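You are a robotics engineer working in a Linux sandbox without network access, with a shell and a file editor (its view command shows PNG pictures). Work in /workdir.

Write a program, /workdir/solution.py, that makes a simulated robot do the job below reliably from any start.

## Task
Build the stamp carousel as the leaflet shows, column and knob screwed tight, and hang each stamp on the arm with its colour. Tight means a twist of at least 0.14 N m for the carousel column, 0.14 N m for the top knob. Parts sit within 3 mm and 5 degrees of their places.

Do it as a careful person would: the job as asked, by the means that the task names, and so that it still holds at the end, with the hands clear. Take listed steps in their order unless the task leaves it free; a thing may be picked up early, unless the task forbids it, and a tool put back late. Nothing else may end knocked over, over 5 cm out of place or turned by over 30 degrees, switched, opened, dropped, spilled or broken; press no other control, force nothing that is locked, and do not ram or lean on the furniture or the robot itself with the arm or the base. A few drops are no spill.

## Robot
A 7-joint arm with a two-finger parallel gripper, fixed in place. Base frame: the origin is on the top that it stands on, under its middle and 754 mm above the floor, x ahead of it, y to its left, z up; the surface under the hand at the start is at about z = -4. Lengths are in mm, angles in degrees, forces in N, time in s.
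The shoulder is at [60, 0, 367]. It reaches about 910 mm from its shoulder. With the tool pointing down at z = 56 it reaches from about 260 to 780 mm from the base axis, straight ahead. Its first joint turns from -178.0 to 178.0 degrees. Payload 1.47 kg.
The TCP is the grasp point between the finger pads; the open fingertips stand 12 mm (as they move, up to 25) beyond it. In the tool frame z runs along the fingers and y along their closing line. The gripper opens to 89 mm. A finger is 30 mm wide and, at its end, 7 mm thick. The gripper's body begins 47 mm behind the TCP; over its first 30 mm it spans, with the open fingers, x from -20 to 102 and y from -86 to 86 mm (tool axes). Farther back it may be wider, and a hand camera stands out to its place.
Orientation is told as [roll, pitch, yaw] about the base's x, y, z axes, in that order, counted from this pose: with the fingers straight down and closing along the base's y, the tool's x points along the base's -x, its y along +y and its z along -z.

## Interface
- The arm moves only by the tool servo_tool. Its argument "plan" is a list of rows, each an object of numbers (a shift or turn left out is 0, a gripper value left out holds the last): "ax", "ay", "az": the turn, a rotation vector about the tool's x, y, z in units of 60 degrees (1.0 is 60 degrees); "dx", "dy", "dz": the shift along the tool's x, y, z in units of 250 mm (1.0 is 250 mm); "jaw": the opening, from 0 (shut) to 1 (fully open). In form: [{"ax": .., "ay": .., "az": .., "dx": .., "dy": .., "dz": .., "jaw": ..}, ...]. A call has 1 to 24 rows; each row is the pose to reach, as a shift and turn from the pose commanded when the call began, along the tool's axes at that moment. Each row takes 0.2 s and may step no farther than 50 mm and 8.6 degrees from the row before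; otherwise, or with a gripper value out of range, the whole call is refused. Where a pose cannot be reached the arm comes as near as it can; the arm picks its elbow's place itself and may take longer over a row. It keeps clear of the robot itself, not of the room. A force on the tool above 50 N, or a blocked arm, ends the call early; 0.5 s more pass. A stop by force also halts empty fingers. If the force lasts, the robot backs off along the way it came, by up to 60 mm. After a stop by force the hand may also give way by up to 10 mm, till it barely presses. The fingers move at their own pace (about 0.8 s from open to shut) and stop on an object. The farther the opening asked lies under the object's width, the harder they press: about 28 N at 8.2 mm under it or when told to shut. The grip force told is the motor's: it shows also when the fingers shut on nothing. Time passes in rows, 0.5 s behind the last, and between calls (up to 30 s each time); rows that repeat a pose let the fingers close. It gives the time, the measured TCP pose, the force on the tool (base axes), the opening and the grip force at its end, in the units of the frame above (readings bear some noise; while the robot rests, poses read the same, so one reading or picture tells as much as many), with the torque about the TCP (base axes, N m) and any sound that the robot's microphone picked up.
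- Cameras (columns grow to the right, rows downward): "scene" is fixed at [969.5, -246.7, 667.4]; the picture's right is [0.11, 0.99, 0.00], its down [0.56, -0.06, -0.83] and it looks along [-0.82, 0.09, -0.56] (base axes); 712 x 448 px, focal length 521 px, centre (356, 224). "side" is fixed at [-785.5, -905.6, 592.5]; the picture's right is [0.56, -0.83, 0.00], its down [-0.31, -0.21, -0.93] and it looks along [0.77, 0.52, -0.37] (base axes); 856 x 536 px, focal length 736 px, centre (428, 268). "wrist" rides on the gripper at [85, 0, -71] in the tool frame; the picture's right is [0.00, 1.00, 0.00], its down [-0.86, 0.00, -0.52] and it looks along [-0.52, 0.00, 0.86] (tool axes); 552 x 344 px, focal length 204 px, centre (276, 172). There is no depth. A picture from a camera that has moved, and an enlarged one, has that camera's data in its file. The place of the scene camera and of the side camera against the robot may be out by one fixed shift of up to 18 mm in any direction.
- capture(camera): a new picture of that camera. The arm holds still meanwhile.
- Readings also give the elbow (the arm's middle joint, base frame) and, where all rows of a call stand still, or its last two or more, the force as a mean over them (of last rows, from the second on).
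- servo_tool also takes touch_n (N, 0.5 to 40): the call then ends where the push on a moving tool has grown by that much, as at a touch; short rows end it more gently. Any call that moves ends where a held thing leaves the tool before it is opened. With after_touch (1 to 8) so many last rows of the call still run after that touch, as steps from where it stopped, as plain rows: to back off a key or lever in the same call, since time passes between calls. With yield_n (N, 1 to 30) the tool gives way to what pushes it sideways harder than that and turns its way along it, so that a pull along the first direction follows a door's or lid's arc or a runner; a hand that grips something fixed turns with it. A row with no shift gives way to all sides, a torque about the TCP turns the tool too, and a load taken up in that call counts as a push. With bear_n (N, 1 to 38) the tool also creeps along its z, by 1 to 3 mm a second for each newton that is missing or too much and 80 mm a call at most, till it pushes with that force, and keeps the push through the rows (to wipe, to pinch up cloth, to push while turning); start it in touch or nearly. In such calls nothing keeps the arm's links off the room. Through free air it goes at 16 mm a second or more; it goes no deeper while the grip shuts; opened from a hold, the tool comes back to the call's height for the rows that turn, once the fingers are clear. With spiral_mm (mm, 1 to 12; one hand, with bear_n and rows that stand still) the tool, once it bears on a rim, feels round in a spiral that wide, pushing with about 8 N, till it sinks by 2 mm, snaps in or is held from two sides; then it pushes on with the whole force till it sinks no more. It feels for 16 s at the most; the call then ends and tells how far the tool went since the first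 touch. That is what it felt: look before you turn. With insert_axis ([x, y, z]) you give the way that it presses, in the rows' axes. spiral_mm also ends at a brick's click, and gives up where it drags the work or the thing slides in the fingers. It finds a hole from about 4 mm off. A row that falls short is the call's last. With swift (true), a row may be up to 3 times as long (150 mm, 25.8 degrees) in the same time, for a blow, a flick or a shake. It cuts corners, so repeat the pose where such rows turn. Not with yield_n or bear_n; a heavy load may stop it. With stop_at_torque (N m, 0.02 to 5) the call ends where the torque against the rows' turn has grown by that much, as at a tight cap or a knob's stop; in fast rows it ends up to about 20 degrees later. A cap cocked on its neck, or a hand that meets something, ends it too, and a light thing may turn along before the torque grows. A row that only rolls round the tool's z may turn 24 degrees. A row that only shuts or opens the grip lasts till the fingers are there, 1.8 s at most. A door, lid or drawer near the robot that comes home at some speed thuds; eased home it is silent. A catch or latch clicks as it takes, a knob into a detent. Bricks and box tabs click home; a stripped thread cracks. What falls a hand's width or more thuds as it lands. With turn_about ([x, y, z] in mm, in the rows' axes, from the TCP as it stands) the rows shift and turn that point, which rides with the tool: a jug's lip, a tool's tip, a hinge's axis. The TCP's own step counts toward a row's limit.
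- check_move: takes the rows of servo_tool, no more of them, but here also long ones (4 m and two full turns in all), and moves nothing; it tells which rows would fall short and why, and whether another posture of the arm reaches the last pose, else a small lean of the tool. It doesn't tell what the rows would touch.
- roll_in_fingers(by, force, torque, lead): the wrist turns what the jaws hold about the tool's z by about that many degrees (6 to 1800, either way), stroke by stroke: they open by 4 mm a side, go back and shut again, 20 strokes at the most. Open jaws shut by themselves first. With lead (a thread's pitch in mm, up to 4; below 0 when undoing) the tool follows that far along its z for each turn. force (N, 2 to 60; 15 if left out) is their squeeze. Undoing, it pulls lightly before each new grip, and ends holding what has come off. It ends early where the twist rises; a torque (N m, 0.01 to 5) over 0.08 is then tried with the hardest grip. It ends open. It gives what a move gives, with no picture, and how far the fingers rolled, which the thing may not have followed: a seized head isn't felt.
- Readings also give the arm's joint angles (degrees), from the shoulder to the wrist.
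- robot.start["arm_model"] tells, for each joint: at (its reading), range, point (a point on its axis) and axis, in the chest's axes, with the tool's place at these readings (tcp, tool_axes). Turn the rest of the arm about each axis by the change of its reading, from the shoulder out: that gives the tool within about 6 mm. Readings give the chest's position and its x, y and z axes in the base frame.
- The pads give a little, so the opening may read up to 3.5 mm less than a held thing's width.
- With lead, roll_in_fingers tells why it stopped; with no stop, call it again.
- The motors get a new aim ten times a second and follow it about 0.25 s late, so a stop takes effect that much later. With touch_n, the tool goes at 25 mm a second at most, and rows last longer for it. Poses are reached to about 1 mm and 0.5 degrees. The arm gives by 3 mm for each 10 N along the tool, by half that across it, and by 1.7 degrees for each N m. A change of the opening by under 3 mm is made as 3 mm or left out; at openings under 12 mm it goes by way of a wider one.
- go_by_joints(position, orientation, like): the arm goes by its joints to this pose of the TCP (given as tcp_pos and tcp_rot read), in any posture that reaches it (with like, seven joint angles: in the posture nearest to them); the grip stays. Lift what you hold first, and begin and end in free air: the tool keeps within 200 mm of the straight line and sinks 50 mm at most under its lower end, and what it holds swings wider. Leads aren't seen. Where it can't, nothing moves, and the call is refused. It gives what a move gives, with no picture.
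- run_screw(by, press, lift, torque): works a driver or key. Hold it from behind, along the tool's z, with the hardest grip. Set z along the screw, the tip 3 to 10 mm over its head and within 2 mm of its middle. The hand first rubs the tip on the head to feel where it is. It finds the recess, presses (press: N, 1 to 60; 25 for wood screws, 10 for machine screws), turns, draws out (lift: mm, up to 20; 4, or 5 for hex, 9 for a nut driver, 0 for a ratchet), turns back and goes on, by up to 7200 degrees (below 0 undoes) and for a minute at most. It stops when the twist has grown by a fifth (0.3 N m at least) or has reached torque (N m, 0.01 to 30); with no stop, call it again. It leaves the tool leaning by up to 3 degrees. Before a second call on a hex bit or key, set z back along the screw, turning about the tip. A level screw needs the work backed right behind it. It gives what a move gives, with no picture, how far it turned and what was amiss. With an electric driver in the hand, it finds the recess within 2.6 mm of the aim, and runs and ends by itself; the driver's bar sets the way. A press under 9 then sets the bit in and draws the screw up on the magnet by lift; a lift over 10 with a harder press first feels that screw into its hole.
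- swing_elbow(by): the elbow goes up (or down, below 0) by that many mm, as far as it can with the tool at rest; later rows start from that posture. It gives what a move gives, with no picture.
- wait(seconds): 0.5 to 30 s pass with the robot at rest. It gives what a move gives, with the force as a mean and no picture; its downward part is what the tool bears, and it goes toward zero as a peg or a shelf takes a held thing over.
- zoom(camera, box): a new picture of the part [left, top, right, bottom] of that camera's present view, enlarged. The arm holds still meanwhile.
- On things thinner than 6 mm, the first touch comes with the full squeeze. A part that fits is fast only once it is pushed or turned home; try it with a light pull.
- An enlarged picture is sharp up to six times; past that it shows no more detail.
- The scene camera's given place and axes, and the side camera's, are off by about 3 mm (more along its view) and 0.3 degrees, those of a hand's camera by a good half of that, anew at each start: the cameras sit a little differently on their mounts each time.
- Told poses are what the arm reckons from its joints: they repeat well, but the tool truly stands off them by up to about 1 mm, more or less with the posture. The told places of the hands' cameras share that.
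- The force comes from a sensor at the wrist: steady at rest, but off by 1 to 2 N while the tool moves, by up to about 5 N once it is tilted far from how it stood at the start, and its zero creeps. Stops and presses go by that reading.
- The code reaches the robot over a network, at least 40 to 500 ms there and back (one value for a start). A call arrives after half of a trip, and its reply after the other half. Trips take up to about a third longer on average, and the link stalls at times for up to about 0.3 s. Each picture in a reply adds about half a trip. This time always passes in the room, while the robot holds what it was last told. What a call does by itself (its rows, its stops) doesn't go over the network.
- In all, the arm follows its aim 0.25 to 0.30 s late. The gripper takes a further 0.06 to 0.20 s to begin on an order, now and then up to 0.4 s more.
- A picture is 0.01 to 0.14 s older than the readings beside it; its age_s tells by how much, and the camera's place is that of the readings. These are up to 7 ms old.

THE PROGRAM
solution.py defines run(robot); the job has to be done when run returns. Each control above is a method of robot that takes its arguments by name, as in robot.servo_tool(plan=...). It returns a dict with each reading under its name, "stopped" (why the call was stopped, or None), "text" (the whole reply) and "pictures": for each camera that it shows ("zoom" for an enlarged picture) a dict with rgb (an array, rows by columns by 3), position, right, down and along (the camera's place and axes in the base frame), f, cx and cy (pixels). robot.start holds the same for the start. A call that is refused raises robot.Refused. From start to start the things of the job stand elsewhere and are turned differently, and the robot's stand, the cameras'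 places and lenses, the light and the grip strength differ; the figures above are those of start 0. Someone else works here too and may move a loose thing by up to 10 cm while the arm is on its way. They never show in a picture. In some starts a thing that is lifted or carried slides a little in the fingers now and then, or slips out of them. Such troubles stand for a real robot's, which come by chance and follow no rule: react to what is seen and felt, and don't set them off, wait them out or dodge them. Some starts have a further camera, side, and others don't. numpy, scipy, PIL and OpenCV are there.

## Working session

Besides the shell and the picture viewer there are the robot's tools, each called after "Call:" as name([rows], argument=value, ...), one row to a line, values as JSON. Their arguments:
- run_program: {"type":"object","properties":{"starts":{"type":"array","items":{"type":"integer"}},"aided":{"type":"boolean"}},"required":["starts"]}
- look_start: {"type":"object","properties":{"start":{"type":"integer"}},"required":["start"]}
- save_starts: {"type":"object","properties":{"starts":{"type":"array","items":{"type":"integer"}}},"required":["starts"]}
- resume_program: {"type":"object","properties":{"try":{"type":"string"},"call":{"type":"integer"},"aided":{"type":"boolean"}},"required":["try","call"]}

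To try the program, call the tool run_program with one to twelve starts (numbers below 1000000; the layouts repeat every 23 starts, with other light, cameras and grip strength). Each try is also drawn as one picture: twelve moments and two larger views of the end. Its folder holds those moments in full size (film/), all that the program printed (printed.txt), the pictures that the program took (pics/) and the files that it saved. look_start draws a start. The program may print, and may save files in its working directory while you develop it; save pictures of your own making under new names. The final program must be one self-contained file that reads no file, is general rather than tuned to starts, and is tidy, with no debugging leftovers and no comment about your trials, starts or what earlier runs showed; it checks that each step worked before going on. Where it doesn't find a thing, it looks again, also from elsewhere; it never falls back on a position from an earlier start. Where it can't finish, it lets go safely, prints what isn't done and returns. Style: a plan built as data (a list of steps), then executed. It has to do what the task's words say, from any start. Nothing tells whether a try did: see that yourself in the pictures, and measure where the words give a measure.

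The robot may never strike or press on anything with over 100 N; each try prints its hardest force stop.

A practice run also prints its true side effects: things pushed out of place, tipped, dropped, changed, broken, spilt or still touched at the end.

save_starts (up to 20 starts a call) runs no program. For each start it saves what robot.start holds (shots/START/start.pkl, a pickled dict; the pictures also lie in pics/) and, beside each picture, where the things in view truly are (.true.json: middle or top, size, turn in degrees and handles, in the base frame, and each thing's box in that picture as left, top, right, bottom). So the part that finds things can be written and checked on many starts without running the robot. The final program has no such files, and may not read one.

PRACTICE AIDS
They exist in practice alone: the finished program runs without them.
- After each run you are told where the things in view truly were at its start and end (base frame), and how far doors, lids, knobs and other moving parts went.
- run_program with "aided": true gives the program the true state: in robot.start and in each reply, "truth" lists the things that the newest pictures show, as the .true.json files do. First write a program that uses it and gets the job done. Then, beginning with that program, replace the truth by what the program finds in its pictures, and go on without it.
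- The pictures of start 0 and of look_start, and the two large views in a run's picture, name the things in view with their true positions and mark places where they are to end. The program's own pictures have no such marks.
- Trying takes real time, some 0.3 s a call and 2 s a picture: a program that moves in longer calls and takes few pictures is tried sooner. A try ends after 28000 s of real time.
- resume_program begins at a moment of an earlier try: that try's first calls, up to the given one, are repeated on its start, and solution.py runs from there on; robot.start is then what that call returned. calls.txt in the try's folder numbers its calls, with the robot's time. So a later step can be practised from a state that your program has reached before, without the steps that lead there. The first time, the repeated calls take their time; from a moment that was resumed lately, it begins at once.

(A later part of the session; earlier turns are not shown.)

Call:
run_program(starts=[220,221,222,223,224,225,226,227,228,229,230,231])

```text
start 220: the program ran to its end; ended at 991 s after 636 calls; force stops 0; side effects: none; picture: runs/042_start220/film.png
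truly, at the start (base frame, mm): carousel foot middle [264.0, -231.0, 12.0], turned -99.0 degrees; spacer tube middle [266.0, 118.0, 46.0], turned -99.0 degrees; round stamp middle [221.0, -352.0, 31.0], turned -147.0 degrees; round stamp middle [216.0, -637.0, 31.0], turned 73.0 degrees; round stamp middle [-36.0, -427.0, 31.0], turned 153.0 degrees; round stamp middle [211.0, -476.0, 31.0], turned -23.0 degrees; large wheel middle [267.0, -40.0, 9.0], turned -74.0 degrees; round stamp middle [146.0, -416.0, 31.0], turned -143.0 degrees; round stamp middle [338.0, -572.0, 31.0], turned 128.0 degrees; round stamp middle [109.0, -509.0, 31.0], turned -57.0 degrees; round stamp middle [52.0, -392.0, 31.0], turned 48.0 degrees; small wheel middle [342.0, -393.0, 9.0], turned -100.0 degrees; carousel column middle [207.0, 127.0, 110.0], turned -99.0 degrees; top knob middle [362.0, 178.0, 8.0], turned 26.0 degrees
truly, at the end (base frame, mm): carousel foot middle [263.0, -233.0, 12.0], turned -101.0 degrees; spacer tube middle [263.0, -233.0, 151.0], turned 122.0 degrees; round stamp middle [255.0, -296.0, 84.0], turned -141.0 degrees; round stamp middle [327.0, -241.0, 84.0], turned -100.0 degrees; round stamp middle [272.0, -169.0, 84.0], turned 76.0 degrees; round stamp middle [200.0, -224.0, 84.0], turned 22.0 degrees; large wheel middle [263.0, -233.0, 104.0], turned -98.0 degrees; round stamp middle [258.0, -273.0, 178.0], turned -161.0 degrees; round stamp middle [303.0, -238.0, 178.0], turned -55.0 degrees; round stamp middle [269.0, -193.0, 178.0], turned -66.0 degrees; round stamp middle [224.0, -227.0, 178.0], turned 121.0 degrees; small wheel middle [264.0, -233.0, 198.0], turned -98.0 degrees; carousel column middle [263.0, -233.0, 118.0], turned -66.0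 degrees; top knob middle [263.0, -233.0, 221.0], turned 148.0 degrees
truly, parts that move: neighbouring cable flap turns from 0 (shut) to 105 (open) degrees: 96.3 at the start, 96.3 to 96.3 on the way, 96.3 at the end
inspect the carousel - the wheels were out of line

start 221: the program ran to its end; ended at 129 s after 159 calls; force stops 0; side effects: none; picture: runs/042_start221/film.png
truly, at the start (base frame, mm): carousel foot middle [274.0, -86.0, 13.0], turned -98.0 degrees; spacer tube middle [277.0, 287.0, 47.0], turned -102.0 degrees; round stamp middle [177.0, -438.0, 32.0], turned 77.0 degrees; round stamp middle [57.0, -276.0, 32.0], turned 63.0 degrees; round stamp middle [182.0, -222.0, 32.0], turned 159.0 degrees; round stamp middle [294.0, -361.0, 32.0], turned 134.0 degrees; large wheel middle [260.0, 120.0, 10.0], turned -72.0 degrees; round stamp middle [223.0, -479.0, 32.0], turned 63.0 degrees; round stamp middle [241.0, -435.0, 32.0], turned 158.0 degrees; round stamp middle [190.0, -340.0, 32.0], turned -134.0 degrees; round stamp middle [303.0, -483.0, 32.0], turned 89.0 degrees; small wheel middle [300.0, -256.0, 10.0], turned 90.0 degrees; carousel column middle [219.0, 299.0, 111.0], turned -102.0 degrees; top knob middle [348.0, 314.0, 16.0], turned -53.0 degrees; neighbouring cable flap middle [530.0, -365.0, 38.0], turned to 92.0 degrees (shut 0.0, open 105.0)
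truly, at the end (base frame, mm): carousel foot middle [274.0, -86.0, 13.0], turned -98.0 degrees; spacer tube middle [277.0, 287.0, 47.0], turned -102.0 degrees; round stamp middle [177.0, -438.0, 32.0], turned 77.0 degrees; round stamp middle [57.0, -276.0, 32.0], turned 63.0 degrees; round stamp middle [182.0, -222.0, 32.0], turned 159.0 degrees; round stamp middle [294.0, -361.0, 32.0], turned 134.0 degrees; large wheel middle [260.0, 120.0, 10.0], turned -72.0 degrees; round stamp middle [223.0, -479.0, 32.0], turned 63.0 degrees; round stamp middle [241.0, -435.0, 32.0], turned 158.0 degrees; round stamp middle [190.0, -340.0, 32.0], turned -134.0 degrees; round stamp middle [303.0, -483.0, 32.0], turned 89.0 degrees; small wheel middle [300.0, -256.0, 10.0], turned 90.0 degrees; carousel column middle [219.0, 299.0, 111.0], turned -102.0 degrees; top knob middle [348.0, 314.0, 16.0], turned -53.0 degrees
truly, parts that move: neighbouring cable flap turns from 0 (shut) to 105 (open) degrees: 92 at the start, 92 to 92 on the way, 92 at the end
find the parts - not found: foot
find the parts - not found: foot
Stopped: not found: foot.
Not done: find the parts; screw on the column; tighten the column; slide on the large wheel; hang the yellow stamp; hang the green stamp; hang the blue stamp; hang the red stamp; slide on the spacer; slide on the small wheel; screw on the knob; tighten the knob; hang the white stamp; hang the teal stamp; hang the purple stamp; hang the orange stamp; inspect the carousel

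start 222: the program ran to its end; ended at 390 s after 244 calls; force stops 0; side effects: none; picture: runs/042_start222/film.png
truly, at the start (base frame, mm): carousel foot middle [341.0, 2.0, 12.0], turned 102.0 degrees; spacer tube middle [196.0, 341.0, 46.0], turned -73.0 degrees; round stamp middle [172.0, -360.0, 31.0], turned -85.0 degrees; round stamp middle [94.0, -268.0, 31.0], turned -42.0 degrees; round stamp middle [505.0, -379.0, 31.0], turned -99.0 degrees; round stamp middle [313.0, -251.0, 31.0], turned 23.0 degrees; large wheel middle [196.0, 204.0, 9.0], turned -78.0 degrees; round stamp middle [413.0, -381.0, 31.0], turned -100.0 degrees; round stamp middle [358.0, -214.0, 31.0], turned -64.0 degrees; round stamp middle [424.0, -257.0, 31.0], turned 155.0 degrees; round stamp middle [472.0, -322.0, 31.0], turned 152.0 degrees; small wheel middle [437.0, -157.0, 9.0], turned 15.0 degrees; carousel column middle [139.0, 323.0, 110.0], turned -73.0 degrees; top knob middle [276.0, 438.0, 8.0], turned 166.0 degrees; leaflet middle [470.0, 293.0, 130.0], turned -77.0 degrees; peg board middle [196.0, 341.0, 13.0], turned -73.0 degrees
truly, at the end (base frame, mm): carousel foot middle [342.0, 2.0, 12.0], turned 102.0 degrees; spacer tube middle [196.0, 340.0, 46.0], turned -73.0 degrees; round stamp middle [172.0, -360.0, 31.0], turned -85.0 degrees; round stamp middle [94.0, -268.0, 31.0], turned -42.0 degrees; round stamp middle [405.0, -211.0, 13.0], turned -112.0 degrees; round stamp middle [296.0, 47.0, 81.0], turned -152.0 degrees; large wheel middle [341.0, 1.0, 104.0], turned -135.0 degrees; round stamp middle [413.0, -381.0, 31.0], turned -100.0 degrees; round stamp middle [357.0, -213.0, 31.0], turned -64.0 degrees; round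 stamp middle [424.0, -257.0, 31.0], turned 155.0 degrees; round stamp middle [472.0, -322.0, 31.0], turned 152.0 degrees; small wheel middle [437.0, -157.0, 9.0], turned 15.0 degrees; carousel column middle [342.0, 2.0, 118.0], turned 112.0 degrees; top knob middle [276.0, 438.0, 8.0], turned 166.0 degrees; neighbouring cable flap middle [636.0, -160.0, 37.0], turned to 93.2 degrees (shut 0.0, open 105.0)
truly, parts that move: neighbouring cable flap turns from 0 (shut) to 105 (open) degrees: 93.2 at the start, 93.2 to 93.2 on the way, 93.2 at the end
hang the green stamp - the green stamp slipped out of the fingers
hang the green stamp - there is no free way within the arm's reach
hang the green stamp - there is no free way within the arm's reach
hang the green stamp - there is no free way within the arm's reach
hang the green stamp - there is no free way within the arm's reach
hang the green stamp - there is no free way within the arm's reach
hang the green stamp - there is no free way within the arm's reach
hang the green stamp - there is no free way within the arm's reach
hang the green stamp - there is no free way within the arm's reach
Stopped: there is no free way within the arm's reach.
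Not done: hang the green stamp; hang the blue stamp; hang the red stamp; slide on the spacer; slide on the small wheel; screw on the knob; tighten the knob; hang the white stamp; hang the teal stamp; hang the purple stamp; hang the orange stamp; inspect the carousel

start 223: the program ran to its end; ended at 1072 s after 675 calls; force stops 0; side effects: none; picture: runs/042_start223/film.png
truly, at the start (base frame, mm): carousel foot middle [234.0, -108.0, 6.0], turned -74.0 degrees; spacer tube middle [264.0, 269.0, 40.0], turned -88.0 degrees; round stamp middle [42.0, -236.0, 25.0], turned 29.0 degrees; round stamp middle [390.0, -456.0, 25.0], turned -122.0 degrees; round stamp middle [9.0, -374.0, 25.0], turned -114.0 degrees; round stamp middle [281.0, -506.0, 25.0], turned 157.0 degrees; large wheel middle [252.0, 113.0, 3.0], turned -65.0 degrees; round stamp middle [142.0, -307.0, 25.0], turned 74.0 degrees; round stamp middle [399.0, -80.0, 25.0], turned 5.0 degrees; round stamp middle [287.0, -370.0, 25.0], turned 0.0 degrees; round stamp middle [227.0, -296.0, 25.0], turned -103.0 degrees; small wheel middle [341.0, -270.0, 3.0], turned -3.0 degrees; carousel column middle [204.0, 267.0, 104.0], turned -88.0 degrees; top knob middle [237.0, 324.0, 2.0], turned 83.0 degrees; neighbouring cable flap middle [581.0, -309.0, 31.0], turned to 96.6 degrees (shut 0.0, open 105.0); leaflet middle [501.0, 167.0, 124.0], turned -88.0 degrees
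truly, at the end (base frame, mm): carousel foot middle [237.0, -114.0, 6.0], turned -76.0 degrees; spacer tube middle [237.0, -114.0, 145.0], turned 134.0 degrees; round stamp middle [222.0, -52.0, 78.0], turned 151.0 degrees; round stamp middle [174.0, -128.0, 78.0], turned -60.0 degrees; round stamp middle [251.0, -176.0, 77.0], turned 2.0 degrees; round stamp middle [300.0, -99.0, 77.0], turned 87.0 degrees; large wheel middle [237.0, -114.0, 98.0], turned 103.0 degrees; round stamp middle [228.0, -74.0, 172.0], turned 87.0 degrees; round stamp middle [198.0, -122.0, 172.0], turned 155.0 degrees; round stamp middle [245.0, -154.0, 172.0], turned -62.0 degrees; round stamp middle [276.0, -105.0, 172.0], turned -41.0 degrees; small wheel middle [237.0, -114.0, 192.0], turned 102.0 degrees; carousel column middle [237.0, -114.0, 112.0], turned 62.0 degrees; top knob middle [237.0, -114.0, 215.0], turned -139.0 degrees
truly, parts that move: neighbouring cable flap turns from 0 (shut) to 105 (open) degrees: 96.6 at the start, 96.6 to 96.6 on the way, 96.6 at the end
hang the green stamp - the green stamp is not where it was

start 224: the program ran to its end; ended at 1255 s after 676 calls; force stops 0; side effects: none; picture: runs/042_start224/film.png
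truly, at the start (base frame, mm): carousel foot middle [225.0, -223.0, 5.0], turned -39.0 degrees; spacer tube middle [402.0, 120.0, 39.0], turned -131.0 degrees; round stamp middle [-7.0, -426.0, 25.0], turned 41.0 degrees; round stamp middle [26.0, -257.0, 25.0], turned -146.0 degrees; round stamp middle [-121.0, -293.0, 25.0], turned -171.0 degrees; round stamp middle [-69.0, -209.0, 25.0], turned -58.0 degrees; large wheel middle [294.0, -1.0, 2.0], turned -84.0 degrees; round stamp middle [-85.0, -424.0, 25.0], turned -76.0 degrees; round stamp middle [-43.0, -354.0, 25.0], turned -129.0 degrees; round stamp middle [131.0, -337.0, 25.0], turned -18.0 degrees; round stamp middle [-7.0, -561.0, 25.0], turned -33.0 degrees; small wheel middle [93.0, -474.0, 2.0], turned 157.0 degrees; carousel column middle [357.0, 159.0, 103.0], turned -131.0 degrees; top knob middle [477.0, 84.0, 14.0], turned -40.0 degrees; leaflet middle [512.0, -166.0, 124.0], turned -131.0 degrees; neighbouring cable flap middle [279.0, -572.0, 30.0], turned to 100.0 degrees (shut 0.0, open 105.0)
truly, at the end (base frame, mm): carousel foot middle [226.0, -225.0, 5.0], turned -40.0 degrees; spacer tube middle [225.0, -226.0, 144.0], turned -146.0 degrees; round stamp middle [162.0, -218.0, 77.0], turned 34.0 degrees; round stamp middle [218.0, -289.0, 77.0], turned 179.0 degrees; round stamp middle [290.0, -233.0, 77.0], turned 55.0 degrees; round stamp middle [233.0, -161.0, 77.0], turned 94.0 degrees; large wheel middle [226.0, -225.0, 97.0], turned 173.0 degrees; round stamp middle [185.0, -221.0, 171.0], turned -112.0 degrees; round stamp middle [221.0, -265.0, 171.0], turned -107.0 degrees; round stamp middle [265.0, -230.0, 171.0], turned 78.0 degrees; round stamp middle [230.0, -185.0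, 171.0], turned 92.0 degrees; small wheel middle [225.0, -226.0, 191.0], turned 174.0 degrees; carousel column middle [226.0, -225.0, 111.0], turned 28.0 degrees; top knob middle [226.0, -225.0, 214.0], turned 165.0 degrees
truly, parts that move: neighbouring cable flap turns from 0 (shut) to 105 (open) degrees: 100 at the start, 100 to 100 on the way, 100 at the end
screw on the column - the thread of the column has not caught
screw on the column - the thread of the column has not caught
inspect the carousel - the wheels were out of line

start 225: the program ran to its end; ended at 1259 s after 672 calls; force stops 0; side effects: none; picture: runs/042_start225/film.png
truly, at the start (base frame, mm): carousel foot middle [261.0, -84.0, 14.0], turned -86.0 degrees; spacer tube middle [202.0, 292.0, 48.0], turned -86.0 degrees; round stamp middle [78.0, -401.0, 33.0], turned 97.0 degrees; round stamp middle [195.0, -234.0, 33.0], turned -86.0 degrees; round stamp middle [134.0, -297.0, 33.0], turned -23.0 degrees; round stamp middle [417.0, -353.0, 33.0], turned -177.0 degrees; large wheel middle [229.0, 135.0, 11.0], turned -55.0 degrees; round stamp middle [278.0, -263.0, 33.0], turned -90.0 degrees; round stamp middle [219.0, -302.0, 33.0], turned 28.0 degrees; round stamp middle [320.0, -477.0, 33.0], turned -66.0 degrees; round stamp middle [137.0, -459.0, 33.0], turned 107.0 degrees; small wheel middle [403.0, -242.0, 11.0], turned -20.0 degrees; carousel column middle [142.0, 287.0, 112.0], turned -86.0 degrees; top knob middle [218.0, 341.0, 10.0], turned -151.0 degrees; neighbouring cable flap middle [603.0, -273.0, 39.0], turned to 97.7 degrees (shut 0.0, open 105.0); leaflet middle [455.0, 206.0, 132.0], turned -80.0 degrees
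truly, at the end (base frame, mm): carousel foot middle [261.0, -86.0, 14.0], turned -88.0 degrees; spacer tube middle [262.0, -86.0, 153.0], turned 135.0 degrees; round stamp middle [322.0, -65.0, 86.0], turned -29.0 degrees; round stamp middle [240.0, -25.0, 86.0], turned 5.0 degrees; round stamp middle [201.0, -107.0, 86.0], turned 103.0 degrees; round stamp middle [283.0, -147.0, 86.0], turned -37.0 degrees; large wheel middle [262.0, -86.0, 106.0], turned 19.0 degrees; round stamp middle [300.0, -74.0, 180.0], turned 12.0 degrees; round stamp middle [249.0, -47.0, 180.0], turned -166.0 degrees; round stamp middle [223.0, -98.0, 180.0], turned 103.0 degrees; round stamp middle [274.0, -124.0, 180.0], turned 2.0 degrees; small wheel middle [261.0, -86.0, 200.0], turned 17.0 degrees; carousel column middle [261.0, -86.0, 120.0], turned 83.0 degrees; top knob middle [261.0, -86.0, 223.0], turned -43.0 degrees
truly, parts that move: neighbouring cable flap turns from 0 (shut) to 105 (open) degrees: 97.7 at the start, 97.7 to 97.7 on the way, 97.7 at the end
hang the green stamp - the green stamp is not where it was

start 226: the program ran to its end; ended at 1185 s after 623 calls; force stops 0; side effects: none; picture: runs/042_start226/film.png
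truly, at the start (base frame, mm): carousel foot middle [301.0, -177.0, 8.0], turned -87.0 degrees; spacer tube middle [279.0, 149.0, 42.0], turned -90.0 degrees; round stamp middle [36.0, -422.0, 27.0], turned -173.0 degrees; round stamp middle [393.0, -294.0, 27.0], turned 80.0 degrees; round stamp middle [118.0, -361.0, 27.0], turned 169.0 degrees; round stamp middle [222.0, -658.0, 27.0], turned -179.0 degrees; large wheel middle [302.0, 16.0, 5.0], turned 178.0 degrees; round stamp middle [245.0, -474.0, 27.0], turned -143.0 degrees; round stamp middle [134.0, -234.0, 27.0], turned 47.0 degrees; round stamp middle [387.0, -527.0, 27.0], turned 61.0 degrees; round stamp middle [287.0, -531.0, 27.0], turned 162.0 degrees; small wheel middle [387.0, -401.0, 6.0], turned 158.0 degrees; carousel column middle [219.0, 149.0, 106.0], turned -90.0 degrees; top knob middle [244.0, 232.0, 4.0], turned 155.0 degrees; leaflet middle [506.0, 52.0, 127.0], turned -91.0 degrees; neighbouring cable flap middle [558.0, -428.0, 33.0], turned to 96.3 degrees (shut 0.0, open 105.0)
truly, at the end (base frame, mm): carousel foot middle [299.0, -181.0, 8.0], turned -94.0 degrees; spacer tube middle [299.0, -181.0, 147.0], turned 133.0 degrees; round stamp middle [235.0, -186.0, 80.0], turned 167.0 degrees; round stamp middle [304.0, -244.0, 80.0], turned 88.0 degrees; round stamp middle [363.0, -175.0, 80.0], turned 43.0 degrees; round stamp middle [294.0, -116.0, 80.0], turned 108.0 degrees; large wheel middle [299.0, -180.0, 100.0], turned -175.0 degrees; round stamp middle [259.0, -184.0, 174.0], turned -52.0 degrees; round stamp middle [302.0, -221.0, 174.0], turned -158.0 degrees; round stamp middle [339.0, -177.0, 174.0], turned -137.0 degrees; round stamp middle [296.0, -140.0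, 174.0], turned -172.0 degrees; small wheel middle [299.0, -181.0, 194.0], turned -176.0 degrees; carousel column middle [299.0, -181.0, 114.0], turned -16.0 degrees; top knob middle [299.0, -181.0, 217.0], turned -157.0 degrees
truly, parts that move: neighbouring cable flap turns from 0 (shut) to 105 (open) degrees: 96.3 at the start, 96.3 to 96.3 on the way, 96.3 at the end
inspect the carousel - the wheels were out of line

start 227: the program ran to its end; ended at 959 s after 637 calls; force stops 0; side effects: none; picture: runs/042_start227/film.png
truly, at the start (base frame, mm): carousel foot middle [311.0, -25.0, 8.0], turned -87.0 degrees; spacer tube middle [276.0, 335.0, 42.0], turned -86.0 degrees; round stamp middle [397.0, -396.0, 27.0], turned -77.0 degrees; round stamp middle [216.0, -251.0, 27.0], turned -146.0 degrees; round stamp middle [8.0, -222.0, 27.0], turned -39.0 degrees; round stamp middle [321.0, -344.0, 27.0], turned -117.0 degrees; large wheel middle [235.0, 170.0, 5.0], turned -66.0 degrees; round stamp middle [288.0, -239.0, 27.0], turned -36.0 degrees; round stamp middle [425.0, -58.0, 27.0], turned 131.0 degrees; round stamp middle [222.0, -152.0, 27.0], turned 27.0 degrees; round stamp middle [83.0, -321.0, 27.0], turned 158.0 degrees; small wheel middle [406.0, -200.0, 5.0], turned 79.0 degrees; carousel column middle [216.0, 331.0, 106.0], turned -86.0 degrees; top knob middle [281.0, 395.0, 4.0], turned -6.0 degrees; leaflet middle [504.0, 250.0, 126.0], turned -88.0 degrees; neighbouring cable flap middle [614.0, -231.0, 32.0], turned to 100.0 degrees (shut 0.0, open 105.0)
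truly, at the end (base frame, mm): carousel foot middle [312.0, -24.0, 8.0], turned -86.0 degrees; spacer tube middle [312.0, -23.0, 147.0], turned 95.0 degrees; round stamp middle [274.0, 29.0, 80.0], turned -88.0 degrees; round stamp middle [260.0, -61.0, 80.0], turned -148.0 degrees; round stamp middle [350.0, -75.0, 80.0], turned 132.0 degrees; round stamp middle [364.0, 14.0, 80.0], turned 176.0 degrees; large wheel middle [312.0, -23.0, 100.0], turned 126.0 degrees; round stamp middle [289.0, 10.0, 174.0], turned -29.0 degrees; round stamp middle [279.0, -46.0, 174.0], turned -59.0 degrees; round stamp middle [334.0, -57.0, 174.0], turned 22.0 degrees; round stamp middle [346.0, -2.0, 174.0], turned 140.0 degrees; small wheel middle [312.0, -24.0, 194.0], turned 124.0 degrees; carousel column middle [312.0, -24.0, 114.0], turned 70.0 degrees; top knob middle [312.0, -24.0, 217.0], turned 152.0 degrees
truly, parts that move: neighbouring cable flap turns from 0 (shut) to 105 (open) degrees: 100 at the start, 100 to 100 on the way, 100 at the end

start 228: the program ran to its end; ended at 1141 s after 618 calls; force stops 0; side effects: none; picture: runs/042_start228/film.png
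truly, at the start (base frame, mm): carousel foot middle [209.0, -215.0, 13.0], turned -101.0 degrees; spacer tube middle [248.0, 160.0, 47.0], turned -84.0 degrees; round stamp middle [196.0, -669.0, 32.0], turned -18.0 degrees; round stamp middle [157.0, -489.0, 32.0], turned -1.0 degrees; round stamp middle [2.0, -418.0, 32.0], turned 25.0 degrees; round stamp middle [275.0, -580.0, 32.0], turned 48.0 degrees; large wheel middle [236.0, -17.0, 10.0], turned -78.0 degrees; round stamp middle [113.0, -650.0, 32.0], turned -121.0 degrees; round stamp middle [-8.0, -318.0, 32.0], turned -147.0 degrees; round stamp middle [39.0, -544.0, 32.0], turned -83.0 degrees; round stamp middle [342.0, -176.0, 32.0], turned -170.0 degrees; small wheel middle [242.0, -374.0, 10.0], turned -13.0 degrees; carousel column middle [189.0, 154.0, 111.0], turned -84.0 degrees; top knob middle [249.0, 212.0, 9.0], turned 144.0 degrees; neighbouring cable flap middle [488.0, -489.0, 38.0], turned to 96.0 degrees (shut 0.0, open 105.0)
truly, at the end (base frame, mm): carousel foot middle [205.0, -217.0, 13.0], turned -113.0 degrees; spacer tube middle [205.0, -217.0, 152.0], turned 120.0 degrees; round stamp middle [264.0, -244.0, 85.0], turned 105.0 degrees; round stamp middle [232.0, -159.0, 85.0], turned 83.0 degrees; round stamp middle [147.0, -190.0, 85.0], turned -77.0 degrees; round stamp middle [178.0, -275.0, 85.0], turned 144.0 degrees; large wheel middle [205.0, -217.0, 105.0], turned -25.0 degrees; round stamp middle [242.0, -233.0, 179.0], turned 152.0 degrees; round stamp middle [221.0, -181.0, 179.0], turned 136.0 degrees; round stamp middle [168.0, -201.0, 179.0], turned -142.0 degrees; round stamp middle [189.0, -253.0, 179.0], turned 154.0 degrees; small wheel middle [205.0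, -217.0, 199.0], turned -24.0 degrees; carousel column middle [205.0, -217.0, 119.0], turned -15.0 degrees; top knob middle [205.0, -217.0, 222.0], turned -145.0 degrees
truly, parts that move: neighbouring cable flap turns from 0 (shut) to 105 (open) degrees: 96 at the start, 96 to 96 on the way, 96 at the end

start 229: the program ran to its end; ended at 1009 s after 612 calls; force stops 0; side effects: none; picture: runs/042_start229/film.png
truly, at the start (base frame, mm): carousel foot middle [259.0, -29.0, 7.0], turned -95.0 degrees; spacer tube middle [292.0, 320.0, 41.0], turned -95.0 degrees; round stamp middle [-9.0, -168.0, 26.0], turned -91.0 degrees; round stamp middle [351.0, -148.0, 26.0], turned 87.0 degrees; round stamp middle [260.0, -518.0, 26.0], turned 131.0 degrees; round stamp middle [189.0, -145.0, 26.0], turned -85.0 degrees; large wheel middle [267.0, 162.0, 4.0], turned -70.0 degrees; round stamp middle [126.0, -204.0, 26.0], turned -79.0 degrees; round stamp middle [141.0, -322.0, 26.0], turned 102.0 degrees; round stamp middle [145.0, -456.0, 26.0], turned 39.0 degrees; round stamp middle [328.0, -468.0, 26.0], turned 22.0 degrees; small wheel middle [331.0, -317.0, 4.0], turned -30.0 degrees; carousel column middle [232.0, 326.0, 105.0], turned -95.0 degrees; top knob middle [286.0, 380.0, 3.0], turned -168.0 degrees; neighbouring cable flap middle [527.0, -293.0, 32.0], turned to 88.3 degrees (shut 0.0, open 105.0)
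truly, at the end (base frame, mm): carousel foot middle [261.0, -31.0, 7.0], turned -97.0 degrees; spacer tube middle [261.0, -31.0, 146.0], turned 82.0 degrees; round stamp middle [224.0, 21.0, 79.0], turned 51.0 degrees; round stamp middle [210.0, -69.0, 79.0], turned 142.0 degrees; round stamp middle [300.0, -83.0, 79.0], turned 36.0 degrees; round stamp middle [314.0, 7.0, 79.0], turned 67.0 degrees; large wheel middle [262.0, -31.0, 99.0], turned 126.0 degrees; round stamp middle [238.0, 3.0, 173.0], turned -48.0 degrees; round stamp middle [227.0, -53.0, 173.0], turned -170.0 degrees; round stamp middle [284.0, -65.0, 173.0], turned -27.0 degrees; round stamp middle [295.0, -9.0, 173.0], turned 81.0 degrees; small wheel middle [261.0, -31.0, 193.0], turned 123.0 degrees; carousel column middle [261.0, -31.0, 113.0], turned 98.0 degrees; top knob middle [261.0, -31.0, 216.0], turned -26.0 degrees
truly, parts that move: neighbouring cable flap turns from 0 (shut) to 105 (open) degrees: 88.3 at the start, 88.3 to 88.3 on the way, 88.3 at the end

start 230: the program ran to its end; ended at 1137 s after 676 calls; force stops 0; side effects: none; picture: runs/042_start230/film.png
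truly, at the start (base frame, mm): carousel foot middle [224.0, -161.0, 10.0], turned -98.0 degrees; spacer tube middle [260.0, 200.0, 44.0], turned -95.0 degrees; round stamp middle [124.0, -357.0, 30.0], turned -137.0 degrees; round stamp middle [133.0, -474.0, 30.0], turned 133.0 degrees; round stamp middle [238.0, -593.0, 30.0], turned 47.0 degrees; round stamp middle [283.0, -504.0, 30.0], turned -113.0 degrees; large wheel middle [262.0, 36.0, 7.0], turned -75.0 degrees; round stamp middle [33.0, -534.0, 30.0], turned -173.0 degrees; round stamp middle [361.0, -194.0, 30.0], turned 158.0 degrees; round stamp middle [170.0, -625.0, 30.0], turned 112.0 degrees; round stamp middle [340.0, -238.0, 30.0], turned -110.0 degrees; small wheel middle [315.0, -386.0, 7.0], turned -90.0 degrees; carousel column middle [200.0, 206.0, 109.0], turned -95.0 degrees; top knob middle [304.0, 281.0, 7.0], turned -103.0 degrees; neighbouring cable flap middle [486.0, -438.0, 36.0], turned to 89.4 degrees (shut 0.0, open 105.0); leaflet middle [501.0, 59.0, 129.0], turned -101.0 degrees
truly, at the end (base frame, mm): carousel foot middle [224.0, -161.0, 10.0], turned -99.0 degrees; spacer tube middle [225.0, -161.0, 150.0], turned 162.0 degrees; round stamp middle [221.0, -226.0, 82.0], turned -143.0 degrees; round stamp middle [289.0, -165.0, 82.0], turned -172.0 degrees; round stamp middle [228.0, -97.0, 82.0], turned 26.0 degrees; round stamp middle [161.0, -158.0, 82.0], turned -29.0 degrees; large wheel middle [225.0, -161.0, 103.0], turned -93.0 degrees; round stamp middle [222.0, -202.0, 176.0], turned 141.0 degrees; round stamp middle [264.0, -163.0, 176.0], turned -49.0 degrees; round stamp middle [227.0, -120.0, 176.0], turned -129.0 degrees; round stamp middle [184.0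, -159.0, 176.0], turned -8.0 degrees; small wheel middle [225.0, -161.0, 197.0], turned -93.0 degrees; carousel column middle [224.0, -161.0, 117.0], turned 31.0 degrees; top knob middle [224.0, -161.0, 220.0], turned 84.0 degrees
truly, parts that move: neighbouring cable flap turns from 0 (shut) to 105 (open) degrees: 89.4 at the start, 89.4 to 89.4 on the way, 89.4 at the end
hang the green stamp - the green stamp is not where it was
hang the orange stamp - the orange stamp slipped out of the fingers
inspect the carousel - the wheels were out of line

start 231: the program ran to its end; ended at 1034 s after 600 calls; force stops 0; side effects: none; picture: runs/042_start231/film.png
truly, at the start (base frame, mm): carousel foot middle [230.0, -197.0, 13.0], turned -116.0 degrees; spacer tube middle [284.0, 189.0, 47.0], turned -103.0 degrees; round stamp middle [172.0, -547.0, 32.0], turned -78.0 degrees; round stamp middle [2.0, -221.0, 32.0], turned 173.0 degrees; round stamp middle [-40.0, -415.0, 32.0], turned -88.0 degrees; round stamp middle [71.0, -319.0, 32.0], turned 71.0 degrees; large wheel middle [274.0, 26.0, 10.0], turned -82.0 degrees; round stamp middle [108.0, -467.0, 32.0], turned -122.0 degrees; round stamp middle [119.0, -603.0, 32.0], turned 42.0 degrees; round stamp middle [167.0, -459.0, 32.0], turned -72.0 degrees; round stamp middle [-54.0, -511.0, 32.0], turned 57.0 degrees; small wheel middle [183.0, -361.0, 10.0], turned -112.0 degrees; carousel column middle [226.0, 203.0, 111.0], turned -103.0 degrees; top knob middle [353.0, 254.0, 9.0], turned -113.0 degrees; leaflet middle [520.0, 27.0, 132.0], turned -102.0 degrees
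truly, at the end (base frame, mm): carousel foot middle [229.0, -197.0, 13.0], turned -118.0 degrees; spacer tube middle [229.0, -197.0, 152.0], turned -156.0 degrees; round stamp middle [218.0, -260.0, 85.0], turned 50.0 degrees; round stamp middle [292.0, -207.0, 85.0], turned 142.0 degrees; round stamp middle [239.0, -133.0, 85.0], turned 19.0 degrees; round stamp middle [165.0, -186.0, 85.0], turned 52.0 degrees; large wheel middle [229.0, -197.0, 105.0], turned -99.0 degrees; round stamp middle [221.0, -236.0, 179.0], turned -137.0 degrees; round stamp middle [268.0, -206.0, 179.0], turned -153.0 degrees; round stamp middle [237.0, -157.0, 179.0], turned -72.0 degrees; round stamp middle [189.0, -189.0, 179.0], turned 2.0 degrees; small wheel middle [229.0, -197.0, 199.0], turned -102.0 degrees; carousel column middle [229.0, -197.0, 119.0], turned 4.0 degrees; top knob middle [229.0, -197.0, 222.0], turned 176.0 degrees
truly, parts that move: neighbouring cable flap turns from 0 (shut) to 105 (open) degrees: 97.8 at the start, 97.8 to 97.8 on the way, 97.8 at the end
```

```bash
cd /workdir; ls; ls runs | tail -15; wc -l src/*.py; cat runs/042_start221/printed.txt | head -60; cat ll; cat mk
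```

```text
__pycache__
dev
lg
ll
mk
pics
runs
shots
sm
solution.py
src
st
start0
tb
040_start218
040_start219
041_start163
042_start220
042_start221
042_start222
042_start223
042_start224
042_start225
042_start226
042_start227
042_start228
042_start229
042_start230
042_start231
   132 src/10_head.py
   199 src/20_parts.py
   246 src/30_robot.py
   256 src/40_view.py
   335 src/50_scene.py
   455 src/60_planner.py
   442 src/70_builder.py
    56 src/80_plan.py
  2121 total
find the parts - not found: foot
find the parts - not found: foot
Stopped: not found: foot.
Not done: find the parts; screw on the column; tighten the column; slide on the large wheel; hang the yellow stamp; hang the green stamp; hang the blue stamp; hang the red stamp; slide on the spacer; slide on the small wheel; screw on the knob; tighten the knob; hang the white stamp; hang the teal stamp; hang the purple stamp; hang the orange stamp; inspect the carousel
#!/bin/bash
# ll RUN PATTERN count [width] [filter-out regex]
sed -n "/$2/,\$p" runs/$1/log.txt | grep -v -E "${5:-^$}" | head -${3:-40} | sed -E 's/  */ /g; s/, /,/g; s/\[ /[/g; s/^ *[0-9]* //; s/servo t [0-9.]* //; s/ t [0-9.]+ / /; s/stopped in row/row/; s/the force on the tool changed.*/touch/; s/Tz [-0-9.]* //; s/ \[(-?[0-9]+,){6}-?[0-9]+\]//; s/([0-9]{2})\.[0-9]([], ])/\1\2/g; s/.touch_n.: /t/' | cut -c1-${4:-125}
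# mk [resume-state] [until-step]
(cat src/*.py; echo "_RESUME='$1'; _UNTIL=${2:-99}"; cat dev/hooks.py) > solution.py
python -m pyflakes solution.py 2>/dev/null | head; python -m py_compile solution.py
```

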